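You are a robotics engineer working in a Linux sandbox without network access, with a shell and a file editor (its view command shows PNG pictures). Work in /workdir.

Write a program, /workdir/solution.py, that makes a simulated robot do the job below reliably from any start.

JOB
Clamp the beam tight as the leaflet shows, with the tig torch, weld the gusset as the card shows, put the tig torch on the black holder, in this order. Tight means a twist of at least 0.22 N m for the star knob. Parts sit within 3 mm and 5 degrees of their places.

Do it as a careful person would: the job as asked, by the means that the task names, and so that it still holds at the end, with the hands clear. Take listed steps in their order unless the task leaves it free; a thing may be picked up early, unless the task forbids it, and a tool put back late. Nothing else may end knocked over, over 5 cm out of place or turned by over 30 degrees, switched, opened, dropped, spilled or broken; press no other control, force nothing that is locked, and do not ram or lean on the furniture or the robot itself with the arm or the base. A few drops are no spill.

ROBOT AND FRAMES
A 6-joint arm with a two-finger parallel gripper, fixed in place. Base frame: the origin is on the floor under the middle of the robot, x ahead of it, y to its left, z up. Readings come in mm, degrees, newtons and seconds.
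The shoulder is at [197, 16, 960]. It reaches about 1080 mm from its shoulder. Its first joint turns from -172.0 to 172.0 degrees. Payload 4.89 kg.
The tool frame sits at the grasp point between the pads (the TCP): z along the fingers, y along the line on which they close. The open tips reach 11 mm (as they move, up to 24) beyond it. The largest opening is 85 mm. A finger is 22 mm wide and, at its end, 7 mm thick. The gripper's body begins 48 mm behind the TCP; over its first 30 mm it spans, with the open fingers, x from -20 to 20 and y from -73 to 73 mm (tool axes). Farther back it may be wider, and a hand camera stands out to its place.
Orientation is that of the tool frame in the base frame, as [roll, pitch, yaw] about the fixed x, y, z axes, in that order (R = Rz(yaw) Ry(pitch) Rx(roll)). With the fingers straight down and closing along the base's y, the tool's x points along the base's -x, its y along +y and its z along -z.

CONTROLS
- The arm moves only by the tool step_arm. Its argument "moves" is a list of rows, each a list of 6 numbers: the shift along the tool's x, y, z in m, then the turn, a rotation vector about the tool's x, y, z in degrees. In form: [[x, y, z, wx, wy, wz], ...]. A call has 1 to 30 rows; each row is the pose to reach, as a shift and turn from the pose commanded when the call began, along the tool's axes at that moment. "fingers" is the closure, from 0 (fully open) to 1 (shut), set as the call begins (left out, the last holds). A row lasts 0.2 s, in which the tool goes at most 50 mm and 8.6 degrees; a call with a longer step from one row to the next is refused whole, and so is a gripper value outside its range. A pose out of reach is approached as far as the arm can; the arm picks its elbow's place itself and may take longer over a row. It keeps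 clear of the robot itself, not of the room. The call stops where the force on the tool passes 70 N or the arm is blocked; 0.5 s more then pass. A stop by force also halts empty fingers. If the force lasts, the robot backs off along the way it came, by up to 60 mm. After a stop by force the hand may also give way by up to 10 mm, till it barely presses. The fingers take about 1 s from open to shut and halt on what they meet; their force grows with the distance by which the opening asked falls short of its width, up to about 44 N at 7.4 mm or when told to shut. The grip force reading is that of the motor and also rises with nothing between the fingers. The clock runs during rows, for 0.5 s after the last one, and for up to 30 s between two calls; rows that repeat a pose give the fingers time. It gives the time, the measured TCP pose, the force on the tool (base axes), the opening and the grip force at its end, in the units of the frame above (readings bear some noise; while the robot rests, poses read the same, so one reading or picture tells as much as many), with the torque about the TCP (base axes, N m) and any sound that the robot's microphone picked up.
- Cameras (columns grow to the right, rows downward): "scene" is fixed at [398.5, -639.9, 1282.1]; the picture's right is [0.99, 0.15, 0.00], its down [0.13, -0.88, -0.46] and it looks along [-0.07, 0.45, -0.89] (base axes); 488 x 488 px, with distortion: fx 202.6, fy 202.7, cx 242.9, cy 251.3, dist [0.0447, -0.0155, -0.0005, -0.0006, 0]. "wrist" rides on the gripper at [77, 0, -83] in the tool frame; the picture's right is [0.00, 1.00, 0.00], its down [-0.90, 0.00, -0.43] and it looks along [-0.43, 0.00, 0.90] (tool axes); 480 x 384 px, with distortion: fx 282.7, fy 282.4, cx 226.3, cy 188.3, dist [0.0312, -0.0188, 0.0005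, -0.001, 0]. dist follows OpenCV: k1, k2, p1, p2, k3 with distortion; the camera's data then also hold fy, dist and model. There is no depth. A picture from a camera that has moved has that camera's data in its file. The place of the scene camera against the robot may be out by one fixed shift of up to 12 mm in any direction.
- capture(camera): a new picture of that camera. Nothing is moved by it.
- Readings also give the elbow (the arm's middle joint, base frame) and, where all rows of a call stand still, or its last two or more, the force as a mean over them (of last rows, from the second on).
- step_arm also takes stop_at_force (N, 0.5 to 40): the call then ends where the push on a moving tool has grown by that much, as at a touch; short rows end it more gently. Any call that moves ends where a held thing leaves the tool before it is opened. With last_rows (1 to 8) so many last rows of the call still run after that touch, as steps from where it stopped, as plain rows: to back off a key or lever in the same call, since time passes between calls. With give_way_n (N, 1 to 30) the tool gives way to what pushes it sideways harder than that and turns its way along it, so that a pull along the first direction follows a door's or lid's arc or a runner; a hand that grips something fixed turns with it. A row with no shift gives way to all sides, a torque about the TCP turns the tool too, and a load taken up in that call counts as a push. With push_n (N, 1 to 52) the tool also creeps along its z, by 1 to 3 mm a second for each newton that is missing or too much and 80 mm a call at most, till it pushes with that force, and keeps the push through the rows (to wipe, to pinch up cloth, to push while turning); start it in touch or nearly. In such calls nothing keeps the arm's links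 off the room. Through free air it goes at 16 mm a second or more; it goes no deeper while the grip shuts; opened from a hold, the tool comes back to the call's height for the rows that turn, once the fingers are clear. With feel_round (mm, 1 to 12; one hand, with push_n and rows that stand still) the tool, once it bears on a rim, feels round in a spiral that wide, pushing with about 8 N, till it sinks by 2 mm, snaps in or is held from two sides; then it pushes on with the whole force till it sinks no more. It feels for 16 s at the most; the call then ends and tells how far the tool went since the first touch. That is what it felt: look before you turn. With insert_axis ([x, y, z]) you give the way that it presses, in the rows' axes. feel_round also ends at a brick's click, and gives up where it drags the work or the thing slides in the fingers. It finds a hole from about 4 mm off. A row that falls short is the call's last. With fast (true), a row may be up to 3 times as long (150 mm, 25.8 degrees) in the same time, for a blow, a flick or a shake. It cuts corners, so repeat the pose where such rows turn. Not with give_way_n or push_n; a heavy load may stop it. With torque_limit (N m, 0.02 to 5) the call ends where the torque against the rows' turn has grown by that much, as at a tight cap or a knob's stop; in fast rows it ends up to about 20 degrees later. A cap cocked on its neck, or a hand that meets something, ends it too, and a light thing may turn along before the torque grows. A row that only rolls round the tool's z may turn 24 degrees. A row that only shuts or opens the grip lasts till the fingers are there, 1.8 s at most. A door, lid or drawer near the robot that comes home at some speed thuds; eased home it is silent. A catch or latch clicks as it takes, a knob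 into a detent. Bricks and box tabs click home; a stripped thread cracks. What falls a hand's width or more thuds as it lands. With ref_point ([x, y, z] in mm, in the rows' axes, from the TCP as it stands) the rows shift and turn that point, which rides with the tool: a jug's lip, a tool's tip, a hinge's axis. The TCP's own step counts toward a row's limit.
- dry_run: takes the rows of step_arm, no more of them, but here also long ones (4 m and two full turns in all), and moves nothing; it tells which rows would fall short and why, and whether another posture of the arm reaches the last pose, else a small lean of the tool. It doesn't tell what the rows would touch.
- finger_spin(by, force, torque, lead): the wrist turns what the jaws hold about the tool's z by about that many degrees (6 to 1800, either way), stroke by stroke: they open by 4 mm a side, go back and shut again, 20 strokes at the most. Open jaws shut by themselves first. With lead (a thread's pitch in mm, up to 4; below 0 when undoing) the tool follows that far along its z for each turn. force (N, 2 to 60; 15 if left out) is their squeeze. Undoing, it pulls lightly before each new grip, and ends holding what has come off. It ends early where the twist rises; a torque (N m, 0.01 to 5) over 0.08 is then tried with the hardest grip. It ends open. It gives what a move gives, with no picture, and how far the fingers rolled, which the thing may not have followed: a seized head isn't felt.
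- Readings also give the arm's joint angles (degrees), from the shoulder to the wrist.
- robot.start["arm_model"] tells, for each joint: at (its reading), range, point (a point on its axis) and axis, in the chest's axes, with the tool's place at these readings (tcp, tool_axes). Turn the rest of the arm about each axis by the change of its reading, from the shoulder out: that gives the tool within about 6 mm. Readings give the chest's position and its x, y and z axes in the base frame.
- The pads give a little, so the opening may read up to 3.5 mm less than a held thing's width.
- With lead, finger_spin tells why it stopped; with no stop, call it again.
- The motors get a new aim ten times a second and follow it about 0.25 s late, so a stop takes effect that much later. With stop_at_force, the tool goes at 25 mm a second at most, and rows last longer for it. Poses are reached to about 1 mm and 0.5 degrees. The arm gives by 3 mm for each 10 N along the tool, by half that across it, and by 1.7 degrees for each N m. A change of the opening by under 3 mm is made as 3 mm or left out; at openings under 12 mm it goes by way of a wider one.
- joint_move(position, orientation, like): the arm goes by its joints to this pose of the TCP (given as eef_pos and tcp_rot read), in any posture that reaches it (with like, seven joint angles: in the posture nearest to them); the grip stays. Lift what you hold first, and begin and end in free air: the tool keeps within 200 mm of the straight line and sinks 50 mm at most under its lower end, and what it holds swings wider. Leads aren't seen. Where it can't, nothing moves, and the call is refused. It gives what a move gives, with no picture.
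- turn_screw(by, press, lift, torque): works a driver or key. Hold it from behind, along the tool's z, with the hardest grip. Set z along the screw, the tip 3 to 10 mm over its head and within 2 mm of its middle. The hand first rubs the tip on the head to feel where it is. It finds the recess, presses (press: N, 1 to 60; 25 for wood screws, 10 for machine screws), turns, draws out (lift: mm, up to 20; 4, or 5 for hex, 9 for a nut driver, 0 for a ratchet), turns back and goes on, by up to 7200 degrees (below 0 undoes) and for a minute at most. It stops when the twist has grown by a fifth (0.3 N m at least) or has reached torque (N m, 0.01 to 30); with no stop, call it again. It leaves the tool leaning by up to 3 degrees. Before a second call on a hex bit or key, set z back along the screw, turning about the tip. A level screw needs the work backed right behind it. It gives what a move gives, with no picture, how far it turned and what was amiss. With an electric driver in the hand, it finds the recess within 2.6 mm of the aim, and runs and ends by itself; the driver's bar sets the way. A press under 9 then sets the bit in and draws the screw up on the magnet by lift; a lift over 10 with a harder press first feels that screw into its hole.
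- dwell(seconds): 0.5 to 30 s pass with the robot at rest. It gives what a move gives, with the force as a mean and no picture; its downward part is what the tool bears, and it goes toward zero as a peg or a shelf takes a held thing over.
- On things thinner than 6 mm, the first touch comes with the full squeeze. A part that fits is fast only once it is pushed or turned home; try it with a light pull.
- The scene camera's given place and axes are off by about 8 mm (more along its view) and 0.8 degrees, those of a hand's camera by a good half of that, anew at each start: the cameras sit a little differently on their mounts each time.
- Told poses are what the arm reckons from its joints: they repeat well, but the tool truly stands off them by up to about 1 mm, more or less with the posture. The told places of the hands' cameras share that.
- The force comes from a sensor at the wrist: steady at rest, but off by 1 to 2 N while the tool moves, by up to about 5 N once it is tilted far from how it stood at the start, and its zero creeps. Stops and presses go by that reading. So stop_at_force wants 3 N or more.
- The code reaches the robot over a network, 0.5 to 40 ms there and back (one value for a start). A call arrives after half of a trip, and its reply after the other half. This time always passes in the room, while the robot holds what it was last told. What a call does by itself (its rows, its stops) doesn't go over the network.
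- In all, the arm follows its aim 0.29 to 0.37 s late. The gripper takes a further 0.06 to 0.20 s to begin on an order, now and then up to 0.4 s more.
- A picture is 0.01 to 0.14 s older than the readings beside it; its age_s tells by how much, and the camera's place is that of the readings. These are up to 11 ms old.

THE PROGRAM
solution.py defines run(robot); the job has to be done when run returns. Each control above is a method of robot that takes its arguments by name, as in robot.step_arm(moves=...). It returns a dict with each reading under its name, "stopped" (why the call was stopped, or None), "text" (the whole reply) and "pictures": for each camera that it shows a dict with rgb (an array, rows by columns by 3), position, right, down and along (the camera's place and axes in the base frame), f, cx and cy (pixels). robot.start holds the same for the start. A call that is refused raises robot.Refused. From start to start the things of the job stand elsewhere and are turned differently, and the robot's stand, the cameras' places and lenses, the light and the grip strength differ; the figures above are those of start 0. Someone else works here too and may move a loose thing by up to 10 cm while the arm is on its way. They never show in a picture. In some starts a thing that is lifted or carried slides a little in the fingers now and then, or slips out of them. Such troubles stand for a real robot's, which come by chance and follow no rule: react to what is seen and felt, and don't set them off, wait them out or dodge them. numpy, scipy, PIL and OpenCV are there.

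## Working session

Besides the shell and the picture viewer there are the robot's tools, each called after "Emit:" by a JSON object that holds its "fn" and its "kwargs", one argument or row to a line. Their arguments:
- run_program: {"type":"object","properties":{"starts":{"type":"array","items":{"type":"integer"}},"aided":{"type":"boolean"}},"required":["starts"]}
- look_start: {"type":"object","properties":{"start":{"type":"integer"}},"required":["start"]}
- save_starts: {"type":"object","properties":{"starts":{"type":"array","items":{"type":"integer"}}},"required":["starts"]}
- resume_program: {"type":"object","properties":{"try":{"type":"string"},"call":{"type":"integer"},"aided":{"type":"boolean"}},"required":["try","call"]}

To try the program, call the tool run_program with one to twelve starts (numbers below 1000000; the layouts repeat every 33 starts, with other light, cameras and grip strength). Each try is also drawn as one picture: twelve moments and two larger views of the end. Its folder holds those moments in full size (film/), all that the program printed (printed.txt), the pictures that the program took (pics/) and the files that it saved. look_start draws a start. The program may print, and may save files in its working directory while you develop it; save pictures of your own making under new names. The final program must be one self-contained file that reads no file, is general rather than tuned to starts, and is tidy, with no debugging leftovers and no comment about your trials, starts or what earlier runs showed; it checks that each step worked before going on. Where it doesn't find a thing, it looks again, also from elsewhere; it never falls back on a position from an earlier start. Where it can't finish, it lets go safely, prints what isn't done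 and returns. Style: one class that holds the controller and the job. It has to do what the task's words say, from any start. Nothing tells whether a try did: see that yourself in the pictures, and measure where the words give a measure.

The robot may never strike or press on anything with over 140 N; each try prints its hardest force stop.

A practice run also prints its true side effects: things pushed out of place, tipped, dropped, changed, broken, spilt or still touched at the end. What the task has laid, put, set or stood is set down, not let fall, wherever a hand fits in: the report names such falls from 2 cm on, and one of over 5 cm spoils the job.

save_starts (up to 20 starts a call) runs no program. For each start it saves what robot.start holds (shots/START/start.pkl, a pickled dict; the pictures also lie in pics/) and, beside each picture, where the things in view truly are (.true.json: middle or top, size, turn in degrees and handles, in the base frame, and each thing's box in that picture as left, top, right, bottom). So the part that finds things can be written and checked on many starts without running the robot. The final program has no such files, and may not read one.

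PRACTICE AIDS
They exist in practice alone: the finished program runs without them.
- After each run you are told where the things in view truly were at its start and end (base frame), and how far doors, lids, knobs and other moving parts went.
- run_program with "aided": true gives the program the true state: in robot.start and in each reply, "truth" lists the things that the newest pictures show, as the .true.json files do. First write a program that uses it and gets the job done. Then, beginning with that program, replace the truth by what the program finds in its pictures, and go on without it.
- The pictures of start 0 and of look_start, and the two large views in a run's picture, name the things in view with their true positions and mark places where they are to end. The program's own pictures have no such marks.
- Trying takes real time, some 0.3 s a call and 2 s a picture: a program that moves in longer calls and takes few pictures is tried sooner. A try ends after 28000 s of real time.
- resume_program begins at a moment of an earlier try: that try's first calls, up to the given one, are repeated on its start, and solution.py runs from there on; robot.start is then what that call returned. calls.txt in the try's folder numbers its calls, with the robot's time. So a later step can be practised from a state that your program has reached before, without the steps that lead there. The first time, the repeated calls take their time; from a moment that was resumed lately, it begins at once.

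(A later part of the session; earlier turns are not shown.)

View /workdir/runs/035_start209/film.png

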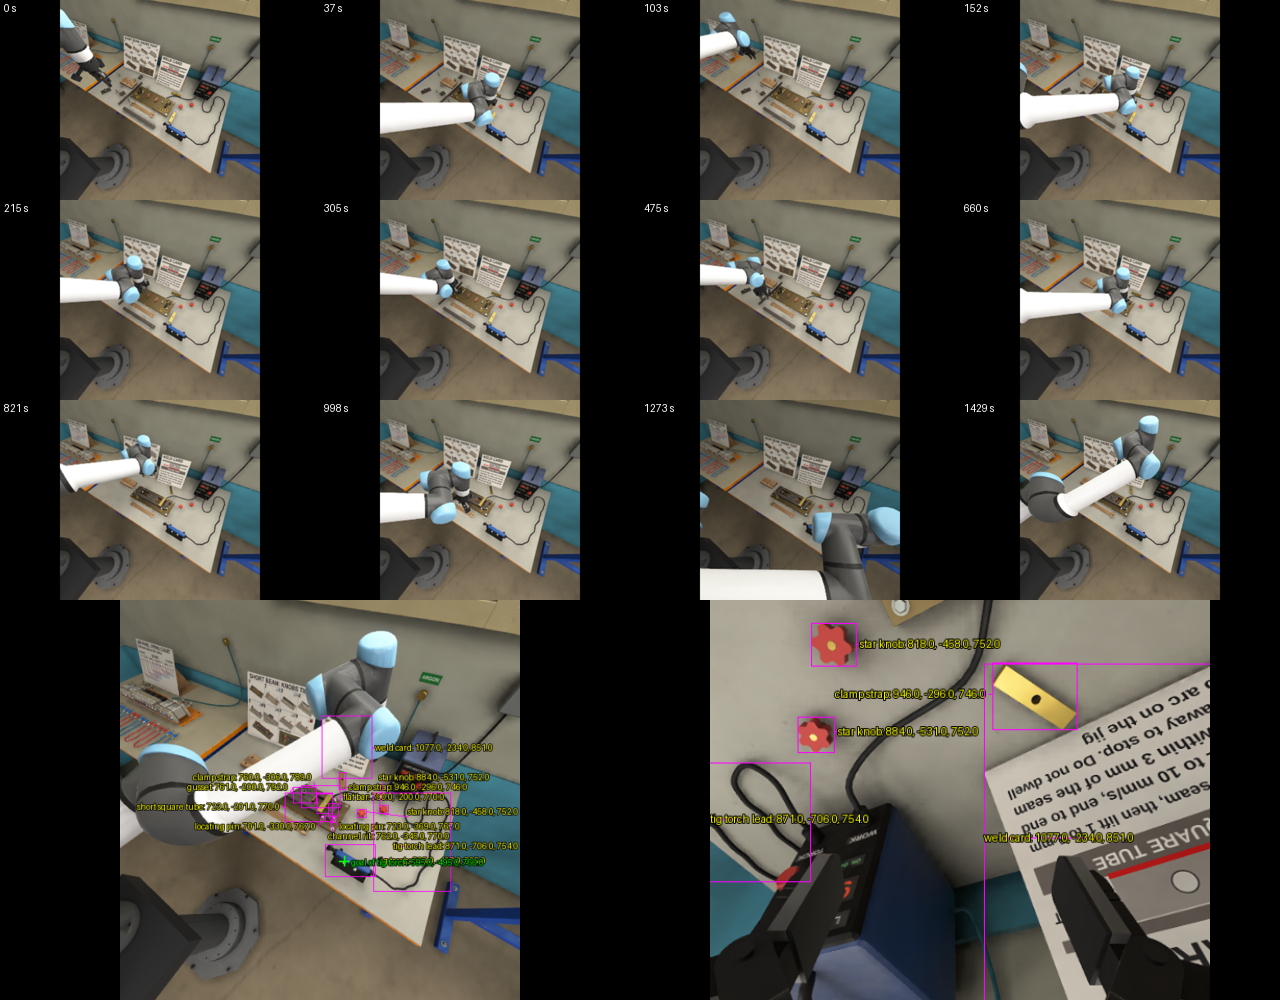

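```bash
cd /workdir; sed -n 360,375p solution.py; sed -n 620,1000p solution.py
```

```text
    box(-4, 21, 46, 52, 0, 27.5), box(24.5, 48, 161, 169, 0, 19),
    lathe([(8, 0), (8, 7)], 64, 187), lathe([(8, 0), (8, 7)], -64, 187)))
SOCKETS = np.vstack([HOLES, list(product((23.5, 73.5), (275, 330, 385)))])
PIN_RACK = join(box(2.5, 93.5, 250, 410, BENCH, 1), *(marking(circle(6, 16, x, y), 1) for x, y in SOCKETS[6:]))
RACK_SIDE = -144.5
BAR_RACK = join(box(-145, -108, -102, 142, BENCH, -16),
                *(box(x, x + 12.5, y, y + 24, BENCH, -2) for x in (RACK_SIDE, -121) for y in (-102, 118)))
HOLDER = join(box(-185, -130, -379, -245, BENCH, -12),
              *(box(x0, x1, y, y + 12, BENCH, top) for y in (-267, -369)
                for x0, x1, top in ((-177, -136, 49), (-177, -173, 66), (-140, -136, 66))),
              *(box(-168, -145, y, y + 15, 39, 52) for y in (-255, -384)))
CARD = loft([(oblong(215, 480, -185, 110), BENCH), (oblong(345, 480, -185, 110), 230)], step=99)
LEAFLET = loft([(oblong(-3, 300, -235, 235), 0), (oblong(150, 300, -235, 235), 305)], step=99)
WELDER = join(box(246, 520, -441, -301, BENCH, 186), box(255, 520, -390, -352, 186, 240),
              box(226, 246, -428, -388, 75, 115), *(box(223, 246, y - 14, y + 14, 9, 37) for y in (-332, -408)))
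EARTH_LEAD = cable(4, (76, -112, 4), (103, -120, -6), (128, -135, -11), (143, -150, -14), (154, -175, -14),


def facing(shape, eye):
    """The edge samples that show from a point, and which of them are on the outline."""
    s = shape.samples
    first, second = (((eye - s[:, :3]) * s[:, k:k + 3]).sum(1) > 0 for k in (6, 9))
    keep = (first != second) | (first & second & (s[:, 12] == 0))
    keep[keep] = ~hidden(s[keep, :3], eye, shape.solids)
    return s[keep], (first != second)[keep]


def edge_matches(view, shape, relative, blockers, reach):
    """Pairs the shape's visible edge samples with the picture's edges up to reach pixels off."""
    s, outline = facing(shape, inv(relative)[:3, 3])
    local = apply(relative, s[:, :3])
    keep = (sample(view.free, pixels(view, local)[None])[0] > 0.99) & (local[:, 2] > 20)
    keep[keep] = ~hidden(apply(view.pose, local[keep]), view.pose[:3, 3], blockers, 0.0)
    s, outline, local = s[keep], outline[keep], local[keep]
    if len(s) < 3:
        return None
    uv = pixels(view, local)
    along = pixels(view, local + s[:, 3:6] @ relative[:3, :3].T) - uv
    length = np.linalg.norm(along, axis=1) * local[:, 2] / view.f
    along = unit(along)
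    normal = along[:, ::-1] * [1, -1]
    offsets = np.arange(-reach - 1, reach + 1.01, 0.5)
    crossing = uv[:, None] + offsets[:, None] * normal[:, None]
    profile = sum(sample(view.edges, crossing + k * along[:, None]) for k in (-1.2, 0, 1.2)) / 3
    slope = np.linalg.norm(profile[:, 2:] - profile[:, :-2], axis=2)
    before, middle, after = slope[:, :-2], slope[:, 1:-1], slope[:, 2:]
    merit = (middle >= before) * (middle > after) * middle ** 0.6 * np.exp(-(offsets[2:-2] / reach) ** 2)
    best = np.arange(len(s)), merit.argmax(1)
    bend = np.maximum(2 * middle[best] - before[best] - after[best], 1e-6)
    offset = offsets[2:-2][best[1]] + np.clip(0.25 * (after[best] - before[best]) / bend, -0.25, 0.25)
    contrast = (merit[best] > 0) * middle[best] ** 2 / (middle[best] ** 2 + 0.03 ** 2)
    return Record(view=view, samples=s, normal=normal, goal=(uv * normal).sum(1) + offset, offset=offset,
                  contrast=contrast, share=np.minimum(length, 1) * np.where(outline, 1.0, 0.4))


def fit_edges(views, shape, locate, spread, blockers=(), reaches=(5, 4, 2.5, 1.5, 1.5)):
    """Finds the numbers x that lay the shape, at locate(view, x) in each camera, on the pictures' edges.

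    spread is how far each number is expected to stray from 0. Also gives the share of the visible
    edges that the pictures bear out, and how many samples were visible.
    """
    spread = np.asarray(spread, float)
    x = np.zeros(len(spread))
    for reach in reaches:
        found = [edge_matches(v, shape, locate(v, x), blockers, reach) for v in views]
        found = [m for m in found if m]
        if not found:
            return x, 0.0, 0.0

        def misfit(numbers):
            uvs = [pixels(m.view, apply(locate(m.view, numbers), m.samples[:, :3])) for m in found]
            return np.concatenate([(uv * m.normal).sum(1) - m.goal for uv, m in zip(uvs, found)])

        share = np.concatenate([m.share for m in found])
        trust = share * np.concatenate([m.contrast for m in found])
        start = misfit(x)
        slopes = np.stack([(misfit(x + d) - start) / 0.01 for d in np.diag(0.01 * spread)], 1)
        step = np.zeros(len(x))
        for _ in range(4):
            weight = trust / (1 + ((start + slopes @ step) / (0.35 * reach)) ** 2)
            step = -np.linalg.solve(slopes.T * weight @ slopes + np.eye(len(x)), slopes.T * weight @ start + x / spread)
        x = x + step * spread
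    return x, trust @ np.exp(-(start + slopes @ step) ** 2) / share.sum(), share.sum()


def fit_pose(views, shape, pose, axes, spread, blockers=(), reaches=(5, 4, 2.5, 1.5, 1.5)):
    """Refines a pose; spread gives the leeway of three shifts along the axes and three turns about them."""
    loose, rest = np.flatnonzero(spread), inv(axes) @ pose
    moved = lambda x: axes @ untwist(np.bincount(loose, x, 6)) @ rest
    x, support, seen = fit_edges(views, shape, lambda view, x: inv(view.pose) @ moved(x),
                                 np.asarray(spread, float)[loose], blockers, reaches)
    return Record(pose=moved(x), support=support, seen=seen)


def ring_spots(view, middle, reach=420):
    """Where yellow rings with a dark middle lie on the level plane through a point."""
    step = 1.5
    grid = level_grid(middle[0] - reach, middle[0] + reach, middle[1] - reach, middle[1] + reach, middle[2], step)
    uv = project(view, grid)
    level = sample(view.image, uv)
    yellow = level[..., :2].min(2) - 0.6 * level[..., 2]
    radius = np.hypot(*np.mgrid[-10:11, -10:11]) * step
    pattern = np.where(radius < 5.5, -1.0, (radius > 8) & (radius < 11.5)).astype(np.float32)
    score = np.pad(cv2.matchTemplate(yellow, cv2.GaussianBlur(pattern, (0, 0), 1), cv2.TM_CCOEFF_NORMED), 10)
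    score *= ndimage.minimum_filter(sample(view.free, uv), 13) > 0.5
    return np.array([grid[p] for p in peaks(score, 0.55, 11, 16)]).reshape(-1, 3)


def jig_from_spots(spots, eye):
    """The jig pose that puts most holes on the spots, and their number."""
    holes, marks = HOLES @ [1, 1j], spots[:, :2] @ [1, 1j]
    best = (0, 0, None)
    for (i, j), (a, b) in product(combinations(range(len(holes)), 2), permutations(marks, 2)):
        scale = (b - a) / (holes[j] - holes[i])
        if not 0.85 < abs(scale) < 1.15:
            continue
        misses = np.abs((a + scale * (holes - holes[i]))[:, None] - marks)
        hit = misses.min(1) < 3.5
        scale, origin = np.polyfit(holes[hit], marks[misses.argmin(1)[hit]], 1)
        if (hit.sum(), -misses.min(1)[hit].sum()) > best[:2]:
            middle = eye + (np.array([origin.real, origin.imag, spots[0, 2]]) - eye) / abs(scale)
            best = hit.sum(), -misses.min(1)[hit].sum(), flat(*middle, np.angle(scale, deg=True))
    return best[2], best[0]


def ring_middle(view, point, reach):
    """The pixel at the middle of the yellow ring that lies near a point of the plate, or None."""
    step, half = 0.4, reach + 14
    grid = level_grid(point[0] - half, point[0] + half, point[1] - half, point[1] + half, point[2], step)
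    uv = project(view, grid)
    level = sample(view.image, uv)
    off_ring = np.abs(np.hypot(*np.mgrid[-34:35, -34:35]) * step - 9.75).astype(np.float32)
    band = off_ring < 3.4
    score = cv2.matchTemplate(level[..., :2].mean(2) - level[..., 2], np.clip((1.65 - off_ring) / 0.7, -1, 1),
                              cv2.TM_CCOEFF_NORMED, mask=band.astype(np.float32))
    score = np.nan_to_num(score, posinf=0, neginf=0)
    i, j = np.unravel_index(score.argmax(), score.shape)
    if score[i, j] < 0.7 or min(i, j) == 0 or max(i, j) == len(score) - 1:
        return None
    if sample(view.free, uv[i:i + 69, j:j + 69])[band].min() < 0.5:
        return None
    fine = [step * (c - a) / (4 * b - 2 * a - 2 * c) for a, b, c in (score[i - 1:i + 2, j], score[i, j - 1:j + 2])]
    return project(view, grid[i + 34, j + 34] + [*fine, 0])


def calibrated(views):
    """The jig's pose and the camera's error on its mount that best explain the rings in the views."""
    spread = np.array([8, 8, 8, 1.5, 4, 4, 5, 0.5, 0.5, 0.5])
    camera = lambda view, x: inv(flat(*x[:4])) @ view.pose @ untwist(x[4:])
    x = np.zeros(len(spread))
    for reach in (18, 4):
        seen = [(view, hole, ring_middle(Record(**{**vars(view), "pose": camera(view, x)}), hole, reach))
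                for view in views for hole in np.c_[HOLES, np.zeros(len(HOLES))]]
        seen = [s for s in seen if s[2] is not None]
        if len(seen) < 10:
            return None
        misfit = lambda x: np.ravel([pixels(view, apply(inv(camera(view, x)), hole)) - uv for view, hole, uv in seen])
        x = least_squares(lambda x: np.r_[misfit(x) / 0.3, x / spread], x, loss="soft_l1").x
    return Record(jig=flat(*x[:4]), mount=untwist(x[4:]), error=np.median(np.abs(misfit(x))), count=len(seen))


# -------------------------------------------------------------------------------- finding parts
# Maps of level slices suggest where a part may lie; a fit of its edges to the pictures decides.

CELL, LAYER, DIRECTIONS = 1.5, 3, 8
PINCH = shift(z=12)


def bench_grey(views):
    """The colour that the bench has in these pictures."""
    grid = level_grid(-240, 180, -480, 560, BENCH, 12)
    seen = np.vstack([sample(v.image, project(v, grid))[sample(v.free, project(v, grid)) > 0.99] for v in views])
    return np.median(seen / np.maximum(seen.mean(1, keepdims=True), 0.01), 0)


def leaflet_in(views):
    """The leaflet's shape, stood on the line behind the pin rack where the bench turns into white paper."""
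    poses = [flat(x, 355, BENCH, yaw) for x in range(130, 290, 2) for yaw in range(-15, 16)]
    strips = np.array([apply(pose, [[(x, y, 0) for y in range(-160, 161, 10)] for x in (-3, 4)]) for pose in poses])
    rise, count = 0, 20
    for view in views:
        uv = project(view, strips)
        light, shown = sample(view.image, uv).mean(3), sample(view.free, uv).min(1)
        rise, count = rise + (shown * (light[:, 1] - light[:, 0])).sum(1), count + shown.sum(1)
    return placed(LEAFLET, poses[np.argmax(rise / count)])


def likeness(rgb, colour, grey):
    """How near pixels come to a colour, from 0 to 1. A glint counts as shiny metal."""
    red, green, blue = np.moveaxis(np.log(np.maximum(rgb / grey, 0.02)), -1, 0)
    near = np.exp(-((red - green - colour[0]) / colour[2]) ** 2 - ((blue - green - colour[1]) / colour[3]) ** 2)
    return np.where((colour is SHINY) & (blue > 0.33), 1, near * (green > -1.7)).astype(np.float32)


def level_maps(views, area, z, colour, grey):
    """How well the views agree, at each cell of a level, on an edge of each direction and on a colour."""
    grid = level_grid(*area, z, CELL)
    total, weights = np.zeros((DIRECTIONS + 1, *grid.shape[:2]), np.float32), np.full(grid.shape[:2], 0.3, np.float32)
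    for view in views:
        local = apply(inv(view.pose), grid[::8, ::8])
        inside = np.argwhere(sample(view.free, pixels(view, local)) * (local[..., 2] < 480) > 0) * 8
        if not len(inside):
            continue
        patch = tuple(slice(max(lo - 8, 0), hi + 8) for lo, hi in zip(inside.min(0), inside.max(0)))
        local = apply(inv(view.pose), grid[patch])
        uv = pixels(view, local)
        level = sample(view.image, uv)
        weight = sample(view.free, uv) * np.minimum(300 / np.linalg.norm(local, axis=2), 1).astype(np.float32) ** 3
        dx, dy = (cv2.Sobel(level, -1, *order, scale=1 / 8) for order in ((0, 1), (1, 0)))
        xx, yy, xy = (cv2.transform(a * b, np.ones((1, 3))) for a, b in ((dx, dx), (dy, dy), (dx, dy)))
        energy = xx + yy + 1e-9
        strength = weight * np.sqrt(energy) / (np.sqrt(energy) + 0.04)
        for k, angle in enumerate(np.arange(DIRECTIONS) * 2 * np.pi / DIRECTIONS):
            across = 0.5 + (0.5 * (yy - xx) * float(np.cos(angle)) - xy * float(np.sin(angle))) / energy
            total[k][patch] += strength * (across * across) ** 2
        total[-1][patch] += weight * likeness(cv2.blur(level, (2, 2)), colour, grey.astype(np.float32))
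        weights[patch] += weight
    return np.round(255 * total / weights).astype(np.uint8)


def top_edges(shape):
    """60 samples of the level edges that show from above, shared fairly between their directions."""
    s = facing(shape, np.array([0, 0, 5000.0]))[0]
    s = s[np.abs(s[:, 5]) < 0.6]
    group = np.round(np.arctan2(s[:, 4], s[:, 3]) / np.pi * 4).astype(int) % 4
    share = np.cumsum(np.bincount(group)[group] ** -0.5)
    return s[np.searchsorted(share, (np.arange(60) + 0.5) / 60 * share[-1])]


def border_for(of_kind):
    """By how many cells the maps have to reach beyond the area in which a part's middle may be."""
    return int((1.25 * of_kind.reach + 8) / CELL)


def guesses(levels, area, of_kind, rest, floors, most):
    """The poses at which a part, lying in one way on one of these floors, best matches the maps of the levels."""
    s = top_edges(placed(of_kind.shape, rest))
    inner = s[:, :3] - 3 * unit((s[:, 6:9] + s[:, 9:12]) * [1, 1, 0])
    solid = np.flatnonzero(np.abs(s[:, 6:9] + s[:, 9:12]).sum(1) > 0.1)[::2]
    layers, border = np.round(s[:, 2] / LAYER).astype(int), border_for(of_kind)
    maps = {k: np.stack([levels(k + round(floor / LAYER)) for floor in floors], -1) for k in set(layers)}
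    rows, columns = np.array(maps[layers[0]].shape[1:3]) - 2 * border

    def added(chosen, channels, points):
        total = np.zeros((rows, columns, len(floors)), np.uint16)
        for k, channel, (i, j) in zip(chosen, channels, np.round(points[:, :2] / CELL).astype(int) + border):
            total += maps[k][channel, i:i + rows, j:j + columns]
        return total * np.float32(1 / 255 / len(points))

    best, best_yaw = np.zeros((2, rows, columns, len(floors)), np.float32)
    for yaw in np.arange(0, 360 if tilt(rest) > 0.1 else of_kind.period, min(170 / of_kind.reach, 15)):
        ways = np.round((np.degrees(np.arctan2(s[:, 4], s[:, 3])) + yaw) / 180 * DIRECTIONS).astype(int) % DIRECTIONS
        edges = added(layers, ways, apply(turn(z=yaw), s[:, :3]))
        score = edges * (0.2 + added(layers[solid], [-1] * len(solid), apply(turn(z=yaw), inner[solid])))
        best_yaw[score > best] = yaw
        best = np.maximum(best, score)
    return [(best[i, j, k], flat(area[0] + i * CELL, area[2] + j * CELL, floors[k], best_yaw[i, j, k]) @ rest)
            for i, j, k in peaks(best, 0.1, (11, 11, 1), most)]


def without(view, bodies, outlines=()):
    """The view with these bodies, and the edges of those outlines, masked out."""
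    mask = np.zeros(view.free.shape, np.uint8)
    for corners in (c for body in bodies for c in body.corners):
        local = apply(inv(view.pose), corners)
        if local[:, 2].min() > 10:
            cv2.fillConvexPoly(mask, cv2.convexHull(pixels(view, local).round().astype(np.int32)), 1)
    for shape in outlines:
        local = apply(inv(view.pose), facing(shape, view.pose[:3, 3])[0][:, :3])
        for uv in pixels(view, local[local[:, 2] > 10]).round().astype(int).tolist():
            cv2.circle(mask, uv, 1, 1, -1)
    return Record(**{**vars(view), "free": view.free * (1 - cv2.dilate(mask, np.ones((3, 3))))})


def clear_of(view, points, blockers):
    """Which points the view shows."""
    local = apply(inv(view.pose), points)
    shown = (sample(view.free, pixels(view, local)[None])[0] > 0.99) & (local[:, 2] > 20)
    shown[shown] = ~hidden(points[shown], view.pose[:3, 3], blockers, 0.0)
    return shown


def best_views(views, points, count):
    """The views that show these points largest."""
    merits = [clear_of(v, points, ()) @ np.linalg.norm(points - v.pose[:3, 3], axis=1) ** -2.0 for v in views]
    return {k for k in np.argsort(merits)[-count:] if merits[k] > 0.1 * max(merits)}


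def examine(views, of_kind, pose, spread, others, grey, reaches=(5, 4, 2.5, 1.5, 1.5)):
    """Fits a part to the best views, and rates how well its edges and its colour are borne out."""
    middle, inner = apply(pose, of_kind.middle), apply(pose, of_kind.inner)
    pieces = [inner[of_kind.inner[:, 1] * side > 120] for side in (1, -1)] if of_kind.long else []
    chosen = best_views(views, inner, 5 - len(pieces)).union(*(best_views(views, p, 3) for p in pieces))
    views, reach = [views[k] for k in chosen], of_kind.reach + 70
    blockers = [planes for planes, _, _ in solids_near(others, middle - reach, middle + reach)]
    fit = fit_pose(views, of_kind.shape, pose, shift(*middle), spread, blockers, reaches)
    top = apply(fit.pose, of_kind.inner[inner[:, 2] >= np.percentile(inner[:, 2], 75 * (of_kind is PINS))])
    colours = [sample(v.image, project(v, top)[None])[0][clear_of(v, top, blockers)] for v in views]
    fit.colour = likeness(np.vstack(colours + [np.zeros((1, 3))]), of_kind.colour, grey).mean()
    fit.merit = (fit.seen > 15) * fit.support * (0.5 + fit.colour)
    fit.sure = fit.merit > 0.42
    return fit


def leeway(of_kind, pose, rise=0.0, rock=0.0):
    """How far a part may be off a pose: three shifts and three turns."""
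    swing = min(150 / of_kind.reach, 10)
    return [3, 3, rise, rock * swing, rock * swing, 0 if of_kind is PINS and not fallen(pose) else swing]


def by_its_ends(views, shape, pose):
    """The pose of a long part, moved along its length to where its ends show best."""
    ends = shape_of(shape.samples[np.abs(shape.samples[:, 1]) > 145], shape.solids, shape.corners)
    spots = [apply(pose, [(0, y - 20, 12), (0, y + 20, 12)]) for y in (-160, 160)]
    views = [views[k] for spot in spots for k in best_views(views, spot, 3)]
    fits = [fit_pose(views, ends, pose @ shift(y=y), pose, [0, 4, 0, 0, 0, 0], reaches=(4, 2, 1.5))
            for y in range(-24, 25, 6)]
    return max(fits, key=lambda f: f.support).pose


def refined(views, of_kind, pose, others, grey):
    """The fit of a part as it lies on the level, or tilted where it leans or that is clearly better."""
    leaning = np.abs(pose[2, :3]).max() < 0.9999
    level = examine(views, of_kind, pose, leeway(of_kind, pose, 1 + 2 * leaning, leaning), others, grey)
    if level.support < 0.27:
        return level
    if of_kind.long:
        slid = by_its_ends(views, of_kind.shape, level.pose)
        level = examine(views, of_kind, slid, leeway(of_kind, pose, 1.0), others, grey)
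    tilted = examine(views, of_kind, level.pose, leeway(of_kind, pose, 3.0, 1.0), others, grey)
    if leaning:
        tilted.merit -= 0.06
        return tilted
    hover = lowest(of_kind.shape, level.pose) - BENCH
    if hover < 1.3:
        level = examine(views, of_kind, shift(z=-hover) @ level.pose, leeway(of_kind, pose), others, grey, (2, 1.5))
    better = tilted.support > level.support + 0.1 and lowest(of_kind.shape, tilted.pose) > BENCH - 1.5
    return tilted if better and apart(tilted.pose, level.pose)[1] > (1.5 if of_kind.long else 6) else level


def truest(views, of_kind, fit, others, grey):
    """Of a fit and its doubles, the one for which the pictures hold most evidence."""
    fits = [examine(views, of_kind, fit.pose @ double, leeway(of_kind, fit.pose), others, grey, (3, 1.5, 1.5))
            for double in of_kind.doubles]
    return max([fit] + fits, key=lambda f: (f.support - 0.4) * f.seen)


def fit_held(view, shape, hold, spread=(1, 0.1, 1, 0, 2, 0), reaches=(2.5, 1.5, 1.5)):
    """Refines the pose of a shape in the tool frame."""
    fit = fit_pose([view], shape, view.tool @ hold, view.tool @ PINCH, spread, (), reaches)
    fit.hold = inv(view.tool) @ fit.pose
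    return fit


def landmarks(view, shape, hold):
    """The fit of those edges of a held part that show well and would betray a slide, or None if they are too few."""
    rough = fit_held(view, shape, hold, np.ones(6), (4, 2.5, 1.5))
    found = edge_matches(view, shape, inv(view.pose) @ rough.pose, (), 2.0)
    if found is None:
        return None
    keep = (found.contrast > 0.6) & (np.abs(found.offset) < 1.2) & (np.abs(found.samples[:, 3:6] @ hold[1, :3]) > 0.45)
    marks = shape_of(found.samples[keep], shape.solids, shape.corners)
    fit = fit_held(view, marks, rough.hold)
    return Record(shape=marks, **vars(fit)) if fit.seen > 5 else None


def slide_in_hand(view, marks):
    """How a held part has slid and swung between the pads since its landmarks were noted, or None if it hasn't."""
    best = fit_held(view, marks.shape, marks.hold)
    most = best.support + 0.15
    down = unit(-view.tool[2, :3] * [1, 0, 1])
    across = np.cross(down, (0, 1, 0))
    swings = [side * angle for angle in (4, 8, 13, 19, 26, 34, 43) for side in (1, -1)]
    for way, swing in chain(product(np.outer(range(-16, 17, 2), down), [0]), product([3 * across, -3 * across], [0]),
                            product([3 * across, -3 * across, *np.outer((0, 4, 8, 12), down)], swings)):
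        hold = shift(*way) @ about(PINCH[:3, 3], turn(y=swing)) @ marks.hold
        fit = fit_held(view, marks.shape, hold, reaches=(5, 3, 1.5, 1.5))
        change = twist(inv(PINCH) @ fit.hold @ inv(marks.hold) @ PINCH)
        doubt = 0.003 * abs(change[:3] @ down) + 0.025 * abs(change[:3] @ across) + 0.018 * abs(change[4]) ** 0.5
        merit = fit.support - doubt
        if merit > most and fit.seen > 0.6 * marks.seen:
            best, most = fit, merit
    corners = np.vstack(marks.shape.corners)
    moved = np.linalg.norm(apply(best.hold, corners) - apply(marks.hold, corners), axis=1).max()
    if best.support > 0.3 and moved > 2:
        return untwist(twist(best.hold @ inv(marks.hold)) * [1, 0, 1, 0, 1, 0])
    return None


def dimmed(view):
    """The view without glints, which drown the faint outline of a lying pin."""
    local = cv2.medianBlur(np.clip(128 * view.image, 0, 255).astype(np.uint8), 41) / np.float32(128)
    return Record(**{**vars(view), "edges": np.minimum(view.image, 1.1 * local)})


def overlap(part, shapes):
    """How deep a part lies in the shapes. The spigot of a pin in a hole doesn't count."""
```

```bash
cd /workdir; sed -n 1000,1400p solution.py
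```

```text
    """How deep a part lies in the shapes. The spigot of a pin in a hole doesn't count."""
    inner = part.kind.inner
    if part.kind is PINS and np.linalg.norm(SOCKETS - part.pose[:2, 3], axis=1).min() < 3:
        inner = inner[inner[:, 2] > 16]
    return -clearance(apply(part.pose, inner), shapes, 2.0)


def likeliest(options, of_kind, count, each):
    """The poses of the count best guesses, with no more than each of them at one spot."""
    poses, spots = [], np.zeros((0, 3))
    for _, pose in sorted(options, key=lambda guess: -guess[0]):
        spot = apply(pose, of_kind.middle)
        if len(poses) < count and (np.linalg.norm((spots - spot)[:, :2], axis=1) < 15).sum() < each:
            poses, spots = poses + [pose], np.vstack([spots, spot])
    return poses


def find_parts(views, area, wanted, known, fixtures, grey, anywhere=False):
    """Finds the wanted parts (a list of kinds) besides the known things.

    As a rule they are taken to lie on the bench; with anywhere they may as well lean, or lie on other things.
    """
    found, bodies, outlines = [], [t.body for t in known], [PIN_RACK, BAR_RACK, BENCH_TOP]
    if anywhere:
        views, blockers = [without(v, [], outlines + bodies + [JIG, RINGS, HOLDER]) for v in views], fixtures + bodies
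    else:
        views, blockers = [without(v, bodies + [JIG, HOLDER], outlines) for v in views], []
    plainest_first = TORCHES, STRAPS, KNOBS, GUSSETS, TUBES, BARS, RIBS, PINS
    for of_kind, upright in product(plainest_first, (False,) if anywhere else (True, False)):
        missing = sum(k is of_kind for k in wanted) - sum(t.kind is of_kind for t in found)
        if missing <= 0:
            continue
        clean = [without(v, [t.body for t in found]) for v in views]
        dim = lru_cache(None)(lambda: [dimmed(v) for v in clean])
        mapped = np.add(area, border_for(of_kind) * CELL * np.array([-1, 1, -1, 1]))
        levels = lru_cache(None)(lambda k: level_maps(clean, mapped, k * LAYER, of_kind.colour, grey))
        rests = attitudes(of_kind) if anywhere else of_kind.rests[:1] if upright else of_kind.rests[1:]
        floors = np.arange(BENCH, 40, 6) if anywhere else [BENCH] + [BENCH + 5] * (of_kind is PINS and upright)
        options = [g for rest in rests for g in guesses(levels, area, of_kind, rest, floors, 2 * missing + 4)]

        def rated(pose):
            fit = refined(dim() if of_kind is PINS and fallen(pose) else clean, of_kind, pose, blockers, grey)
            sunk = max(overlap(thing(of_kind, fit.pose), fixtures) - 3, 0)
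            fit.merit = fit.merit * fit.seen / (fit.seen + 12) - 0.1 * sunk
            fit.start = pose
            return fit

        fits = [rated(pose) for pose in likeliest(options, of_kind, 2 * missing + (26 if anywhere else 7), 12)]
        fits += [rated(about(apply(fit.start, of_kind.middle), turn(z=yaw)) @ fit.start)
                 for fit in sorted(fits, key=lambda f: -f.merit)[:3] if fallen(fit.start) and not of_kind.long
                 for yaw in (10, -10, 170, 180, 190)]
        for fit in sorted(fits, key=lambda f: -f.merit):
            part, others = thing(of_kind, fit.pose, anywhere), [t.body for t in known + found]
            height = lowest(of_kind.shape, fit.pose) - BENCH
            borne = height > -3 and (height < 3 or overlap(part, fixtures + others) > -8)
            apart_from_others = overlap(part, others) < 4 and clearance(middle_of(part)[None], others) > -2
            if missing and fit.merit > 0.4 and borne and apart_from_others:
                if anywhere:
                    part = thing(of_kind, truest(clean, of_kind, fit, blockers, grey).pose, upset=True)
                found.append(part)
                missing -= 1
    return found


# -------------------------------------------------------------------------------------- the job

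CAMERA = np.array([77.0, 0.0, -83.0])
SIGHT = unit([-0.25, 0.0, 0.97])
HOVER = 42.0
SEARCH_AREA = (-262, 215, -500, 590)
PATCHES = np.array(list(product((-138, 92), range(-380, 471, 212))))
PROBES = [(0, 0)] + [radius * way for radius, count in ((1.6, 4), (3.2, 8)) for way in circle(1, count)]
TIGHT, PITCH = 0.36, 1.25
SEAM_X, SEAM_Z, SEAM_ENDS = -15.5, 25.0, (-45.3, 45.0)
SEAM_MARKS = np.arange(-42.0, 43.0, 2.0)
ARC_GAP, WELD_STEP = 3.3, 1.25


def area_round(point, radius):
    """The part of the bench within a square round a point."""
    sides = np.add.outer(point[:2], (-radius, radius)).ravel()
    return np.clip(sides, np.repeat(SEARCH_AREA[::2], 2), np.repeat(SEARCH_AREA[1::2], 2))


def torch_at(y, height, inset=0.0):
    """The torch's pose with its tip over a point of the seam, or inset from it toward the gusset."""
    return shift(*(SEAM_X + inset, y, SEAM_Z + height) - TORCH_HEAD[:3, 3])


INSPECTION = torch_at(52, 45, -35.5)


class WeldJob:
    """Holds the arm's state and what is known of the bench, and does the job."""

    def __init__(self, robot):
        self.robot, self.reply = robot, robot.start
        self.frame = np.eye(4)
        self.aim = self.tool()
        self.opening = FULL_OPENING
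        self.mounts, self.correction, self.margin, self.grey = [], np.eye(4), 20, np.ones(3)
        self.fixed, self.loose, self.seated, self.load = [], [], [], None
        self.setbacks, self.surveys_left = [], 3

    # ---- moving

    def tool(self):
        """The tool's pose as last measured."""
        pose = shift(*self.reply["eef_pos"])
        pose[:3, :3] = Rotation.from_euler("xyz", self.reply["tcp_rot"], degrees=True).as_matrix()
        return inv(self.frame) @ pose

    def joints(self, pose):
        return joints_for(self.frame @ pose)

    def send(self, poses, **options):
        """Goes through the poses, one a row, and tells whether it got to the last."""
        for first in range(0, len(poses), 30):
            batch = poses[first:first + 30]
            rows = [(twist(inv(self.aim) @ p) * [0.001, 0.001, 0.001, 1, 1, 1]).tolist() for p in batch]
            self.reply = self.robot.step_arm(moves=rows, **options)
            if self.reply["stopped"] or "out of reach" in self.reply["text"]:
                self.aim = self.tool()
                return False
            self.aim = mean_pose([batch[-1], self.tool()])
        return True

    def glide(self, goal, step=20.0):
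        """Moves straight to a pose, by about step mm a row."""
        return self.send(line(self.aim, goal, step))

    def rise(self, height, step=15.0):
        return self.glide(shift(z=height) @ self.aim if self.load else withdrawn(self.aim, height), step)

    def feel(self, goal, step, force):
        """Moves straight to a pose till the tool meets something, and tells whether it got there."""
        start = self.aim
        if self.send(line(start, goal, step), stop_at_force=force):
            return True
        if "row's line" in self.reply["text"]:
            way = twist(inv(start) @ goal)
            share = twist(inv(start) @ self.tool())[:3] @ way[:3] / (way[:3] @ way[:3])
            self.aim = start @ untwist(share * way)
        return False

    def fingers(self, opening):
        """Opens the fingers that far; 0 shuts them on what is between them."""
        aim = self.aim
        if self.send([aim], fingers=float(np.clip(1 - opening / FULL_OPENING, 0, 1))):
            self.aim = aim
        self.opening = opening or self.reply["width"]

    def things(self, but=None):
        return [t for t in self.loose + self.seated if t is not but]

    def obstacles(self, but=None):
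        return self.fixed + [t.body for t in self.things(but)]

    def room(self, tool, opening, shapes):
        """How much room hand and arm have in a pose; below 0 where it is blocked or out of reach."""
        q = self.joints(tool)
        if q is None:
            return -99.0
        if not shapes:
            return 30.0
        balls, bottom = apply(inv(self.frame), posture(q)[1]), apply(tool, hand_points(round(opening)))[:, 2].min()
        if q[0] < LEAST_PAN or bottom < BENCH + 1.4 or balls[:, 2].min() < BENCH + 70:
            return -5.0
        return min(hand_clearance(tool, opening, shapes), clearance(balls, shapes, ARM_RADIUS))

    def headroom(self, tool, opening, shapes):
        """How much room hand and arm have on the way down to a pose."""
        return min(*(self.room(withdrawn(tool, z), opening, shapes) for z in (20, HOVER)),
                   *(hand_clearance(shift(z=z) @ withdrawn(tool, HOVER), opening, shapes) for z in (28, 58)))

    def carried_points(self):
        return apply(self.load.hold, self.load.kind.shape.samples[::3, :3]) if self.load else np.zeros((0, 3))

    def raised(self, pose, level):
        """The pose lifted till hand and load are above a level, and drawn in or righted as far as reach needs."""
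        bottom = apply(pose, np.vstack([hand_points(round(self.opening)), self.carried_points()]))[:, 2].min()
        pose = shift(z=max(level - bottom, 0)) @ pose
        inward, righting = turn(z=self.radial(pose[:3, 3]))[:3, 0] * -10, twist(aligning(pose[:3, 2], -UP))
        poses = (shift(*inward * k) @ about(pose[:3, 3], untwist(righting * share)) @ pose
                 for share in (0, 0.3, 1) for k in range(12))
        return next((p for p in poses if self.joints(p) is not None), None)

    def swing(self, start, goal):
        """The poses on the way from one pose to another as the joints turn evenly."""
        first, last = self.joints(start), self.joints(goal)
        pace = 28 if self.load else 44
        count = int(max(np.abs(last - first).max() / 8, apart(start, goal)[0] / pace)) + 1
        while True:
            poses = [inv(self.frame) @ posture(q)[0] for q in np.linspace(first, last, count + 1)]
            if all((apart(a, b) < (pace, 8)).all() for a, b in zip(poses, poses[1:])):
                return poses
            count += 1 + count // 8

    def route(self, goal, least=0):
        """The lowest way to a pose that keeps clear of everything: up, across and down. None if there is none."""
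        shapes, carried = self.obstacles(), self.carried_points()

        def free(poses, margin):
            return all(self.room(p, self.opening, shapes) > margin and clearance(apply(p, carried), shapes) > 2 * margin
                       for p in poses)

        for level in (30, 45, 60, 80, 110, 140, 190, 260, 330):
            start, end = self.raised(self.aim, level), self.raised(goal, level)
            if level < least or start is None or end is None:
                continue
            across, down = self.swing(start, end), line(end, goal, 20)
            if free(across + [mean_pose(pair) for pair in zip(across, across[1:])], 10) and free(down, 0):
                return line(self.aim, start, 20) + across[1:] + down + [goal]
        return None

    def travel(self, goal, opening=None):
        """Goes to a pose, and tells whether it got there with what it holds.

        The fingers narrow before the way and widen after it. After a stop the arm tries a higher way, gently.
        """
        if opening is not None and opening < self.opening:
            self.fingers(opening)
        for least, options in ((0, {}), (140, {"stop_at_force": 15})):
            poses = self.route(goal, least)
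            if poses is None:
                break
            arrived = self.send(poses, **options)
            if self.dropped():
                return False
            if arrived:
                if opening is not None and opening > self.opening:
                    self.fingers(opening)
                return True
            self.rise(25)
        return False

    # ---- looking

    def look(self):
        picture = self.robot.capture(camera="wrist")["pictures"]["wrist"]
        told = shift(*picture["position"])
        told[:3, :3] = Rotation.from_matrix(np.array([picture[k] for k in ("right", "down", "along")]).T).as_matrix()
        told = inv(self.frame) @ told
        self.mounts.append(inv(self.tool()) @ told)
        image = straightened(picture)
        view = Record(image=image, edges=image, f=picture["f"], centre=np.array([picture["cx"], picture["cy"]]),
                      pose=told @ self.correction, tool=told @ inv(mean_pose(self.mounts[:40])),
                      opening=self.reply["width"])
        view.free = free_mask(view, self.margin)
        return view

    def radial(self, point):
        """The heading that points from the shoulder to a point."""
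        out = np.asarray(point) - apply(inv(self.frame), SHOULDER)
        return np.degrees(np.arctan2(out[1], out[0]))

    def viewpoint(self, point, distance, heading=None, lean=10):
        """A free pose from which the camera sees a point, as near to the heading and lean as can be."""
        heading = self.radial(point) if heading is None else heading
        options = [(abs(tip) + abs(off) / 2 + more / 3, distance + more, heading + off, lean + tip)
                   for tip in range(-70, 31, 10) for off in (0, -30, 30, -60, 60, -90, 90, -135, 135, 180)
                   for more in (0, 50, 110, 200)]
        shapes = self.obstacles()
        for _, away, toward, slant in sorted(options):
            pose = hand(*point, toward, slant) @ shift(*(-away * SIGHT - CAMERA))
            reachable = -52 < slant < 45 and self.joints(shift(z=30) @ pose) is not None
            if reachable and self.room(pose, FULL_OPENING, shapes) > 20:
                return pose
        return None

    def look_at(self, *targets):
        """Takes a picture of each target (point, distance, heading, lean) that can be seen."""
        poses = [self.viewpoint(*target) for target in targets]
        return [self.look() for pose in poses if pose is not None and self.travel(pose, FULL_OPENING)]

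    def find_jig(self):
        """Looks round in front of the robot for the jig's yellow rings, and yields each pose that fits them."""
        bearing = self.radial(self.aim[:3, 3])
        for radius, heading in product((720, 560, 880), sorted((0, -25, 25, -50, 50), key=lambda h: abs(h - bearing))):
            point = apply(flat(SHOULDER[0], 0, 760, heading), (radius, 0, 0))
            for needed, distance in ((3, 420), (6, 380)):
                found = [jig_from_spots(ring_spots(view, point), view.pose[:3, 3])
                         for view in self.look_at((point, distance, heading))]
                jig, count = found[0] if found else (None, 0)
                if count >= 5:
                    yield jig
                if count < needed:
                    break
                point, heading = jig[:3, 3], yaw_of(jig)

    def move_frame(self, pose):
        self.frame, self.aim = self.frame @ pose, inv(pose) @ self.aim

    def calibrate(self):
        """Makes the jig the frame of all poses, and finds how the camera sits on its mount."""
        for jig in self.find_jig():
            self.move_frame(jig)
            self.fixed, self.loose = FIXTURES + [placed(LEAFLET, shift(165, 355, BENCH))], [thing(TORCHES, TORCH_HOME)]
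            views = self.look_at(*(((x, y, 0), *rest) for x, y, *rest in (
                (-10, 140, 300, -90, 0), (-35, 145, 165, -90, 0), (-35, 145, 165, 0, 0), (-10, 140, 215, 0, 25),
                (-35, 145, 165, 90, 0), (-10, 0, 330, 90, -10), (-35, -145, 165, 90, 0), (-35, -145, 165, 0, 0),
                (-10, -140, 215, 0, -25), (-35, -145, 165, -90, 0))))
            found = calibrated(views)
            if found and found.error < 0.6:
                self.move_frame(found.jig)
                self.correction, self.margin = found.mount, 4
                for view in views:
                    view.pose, view.tool = inv(found.jig) @ view.pose @ found.mount, inv(found.jig) @ view.tool
                    view.free = free_mask(view, self.margin)
                return views
            self.move_frame(inv(jig))
            self.fixed, self.loose = [], []
        raise RuntimeError("the jig wasn't found")

    def missing(self):
        """The kinds of the parts whose whereabouts aren't known, one entry for each part."""
        return [k for k in (*KIT, TORCHES) for _ in range(len(k.places) - sum(t.kind is k for t in self.things()))]

    def scan(self, area, rows, columns, distance, slant=0):
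        """Takes pictures all over an area of the bench."""
        xs, ys = (lo + (np.arange(n) + 0.5) / n * (hi - lo)
                  for lo, hi, n in zip(area[::2], area[1::2], (rows, columns)))
        points = [(x, y, BENCH) for k, x in enumerate(xs) for y in ys[::-1 if k % 2 else 1]]
        return self.look_at(*((p, distance, self.radial(p) + slant, 10 - abs(slant) / 3) for p in points))

    def survey(self, views=(), upset=False):
        """Looks over the whole bench for the missing parts; again and from elsewhere if some stay missing."""
        views = list(views)
        for columns, distance, slant in ((7, 300, 0), (8, 230, 50)):
            views += self.scan(SEARCH_AREA, 3, columns, distance, slant)
            if not views:
                raise RuntimeError("the camera can't be brought over the bench")
            self.grey, self.fixed = bench_grey(views), FIXTURES + [leaflet_in(views)]
            found = find_parts(views, SEARCH_AREA, self.missing(), self.things(), self.fixed, self.grey)
            self.loose += [thing(part.kind, part.pose, upset) for part in found]
            if not self.missing():
                return

    def account_for(self, of_kind):
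        """If a part of this kind has gone missing, looks over the whole bench and then closely, patch by patch."""
        while of_kind in self.missing():
            if not self.surveys_left:
                raise RuntimeError(f"a {of_kind.name} isn't to be found")
            self.surveys_left -= 1
            patches = sorted(PATCHES, key=lambda point: np.linalg.norm(point - self.aim[:2, 3]))
            self.survey(upset=True)
            for point in patches:
                if of_kind in self.missing():
                    self.search_round(of_kind, point, [], upset=True)

    def close_views(self, part, count):
        """Takes count pictures of a part from near by: of both ends of a long one, and low into the ends of a rib."""
        middle = middle_of(part)
        if part.kind.long:
            across = self.radial(middle) + wrap(yaw_of(part.pose @ turn(z=90)) - 90 - self.radial(middle), 180)
            return self.look_at(*((apply(part.pose, (0, y, 12)), 185, across + side, lean)
                                  for y in (-140, 140) for side, lean in ((-35, -8), (35, 30))))
        angles = [(-70, -12), (70, -12), (0, -20), (0, 35)]
        sides = [(self.radial(middle) + side, lean) for side, lean in angles[:count]]
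        if part.kind is RIBS and part.upset:
            along = yaw_of(part.pose @ turn(z=90))
            sides = [(along, -40), (along + 90, -25), (along + 180, -40), (along - 90, -25)]
        return self.look_at(*((middle, 165, heading, lean) for heading, lean in sides))

    def search(self, of_kind, area, views, anywhere):
        """Finds one part that isn't accounted for in an area of these views."""
        found = find_parts(views, area, [of_kind], self.things(), self.fixed, self.grey, anywhere) if views else []
        self.loose += found
        return found[0] if found else None

    def search_round(self, of_kind, point, views, upset):
        """Takes more pictures round a point and finds a part there: unless it is upset, first on the bench."""
        views = views + self.scan(area_round(point, 125 + of_kind.reach / 2), 2, 2 + of_kind.long, 260)
        found = None if upset else self.search(of_kind, area_round(point, 125), views, anywhere=False)
        return found or self.search(of_kind, area_round(point, 125), views, anywhere=True)

    def forget(self, part):
        self.loose = [t for t in self.loose if t is not part]

    def locate(self, part):
        """Measures a loose part from near by, or if it is gone looks round about. Gives it as found, or None."""
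        of_kind, middle, doubtful = part.kind, middle_of(part), part.upset or fallen(part.pose)
        views = self.close_views(part, 4 if doubtful else 2)
        self.forget(part)
        if doubtful:
            found = self.search(of_kind, area_round(middle, 45 if part.upset else 15), views, part.upset)
        else:
            fit = refined(views, of_kind, part.pose, self.obstacles(), self.grey)
            found = thing(of_kind, fit.pose) if fit.sure and fit.support > 0.45 else None
            self.loose += [found] if found else []
        near_by = found is not None
        found = found or self.search_round(of_kind, middle, views, part.upset)
        if found:
            unmoved = np.linalg.norm(middle_of(found) - middle) < 4
            found.measured = part.measured + 1 if unmoved else int(near_by and not doubtful)
        return found

    # ---- planning

    def fit_cost(self, tool, width, gaps, part, shapes, least=1.2):
        """How tight it is for the hand to come down round a part, and the opening for it; None if it can't."""
```

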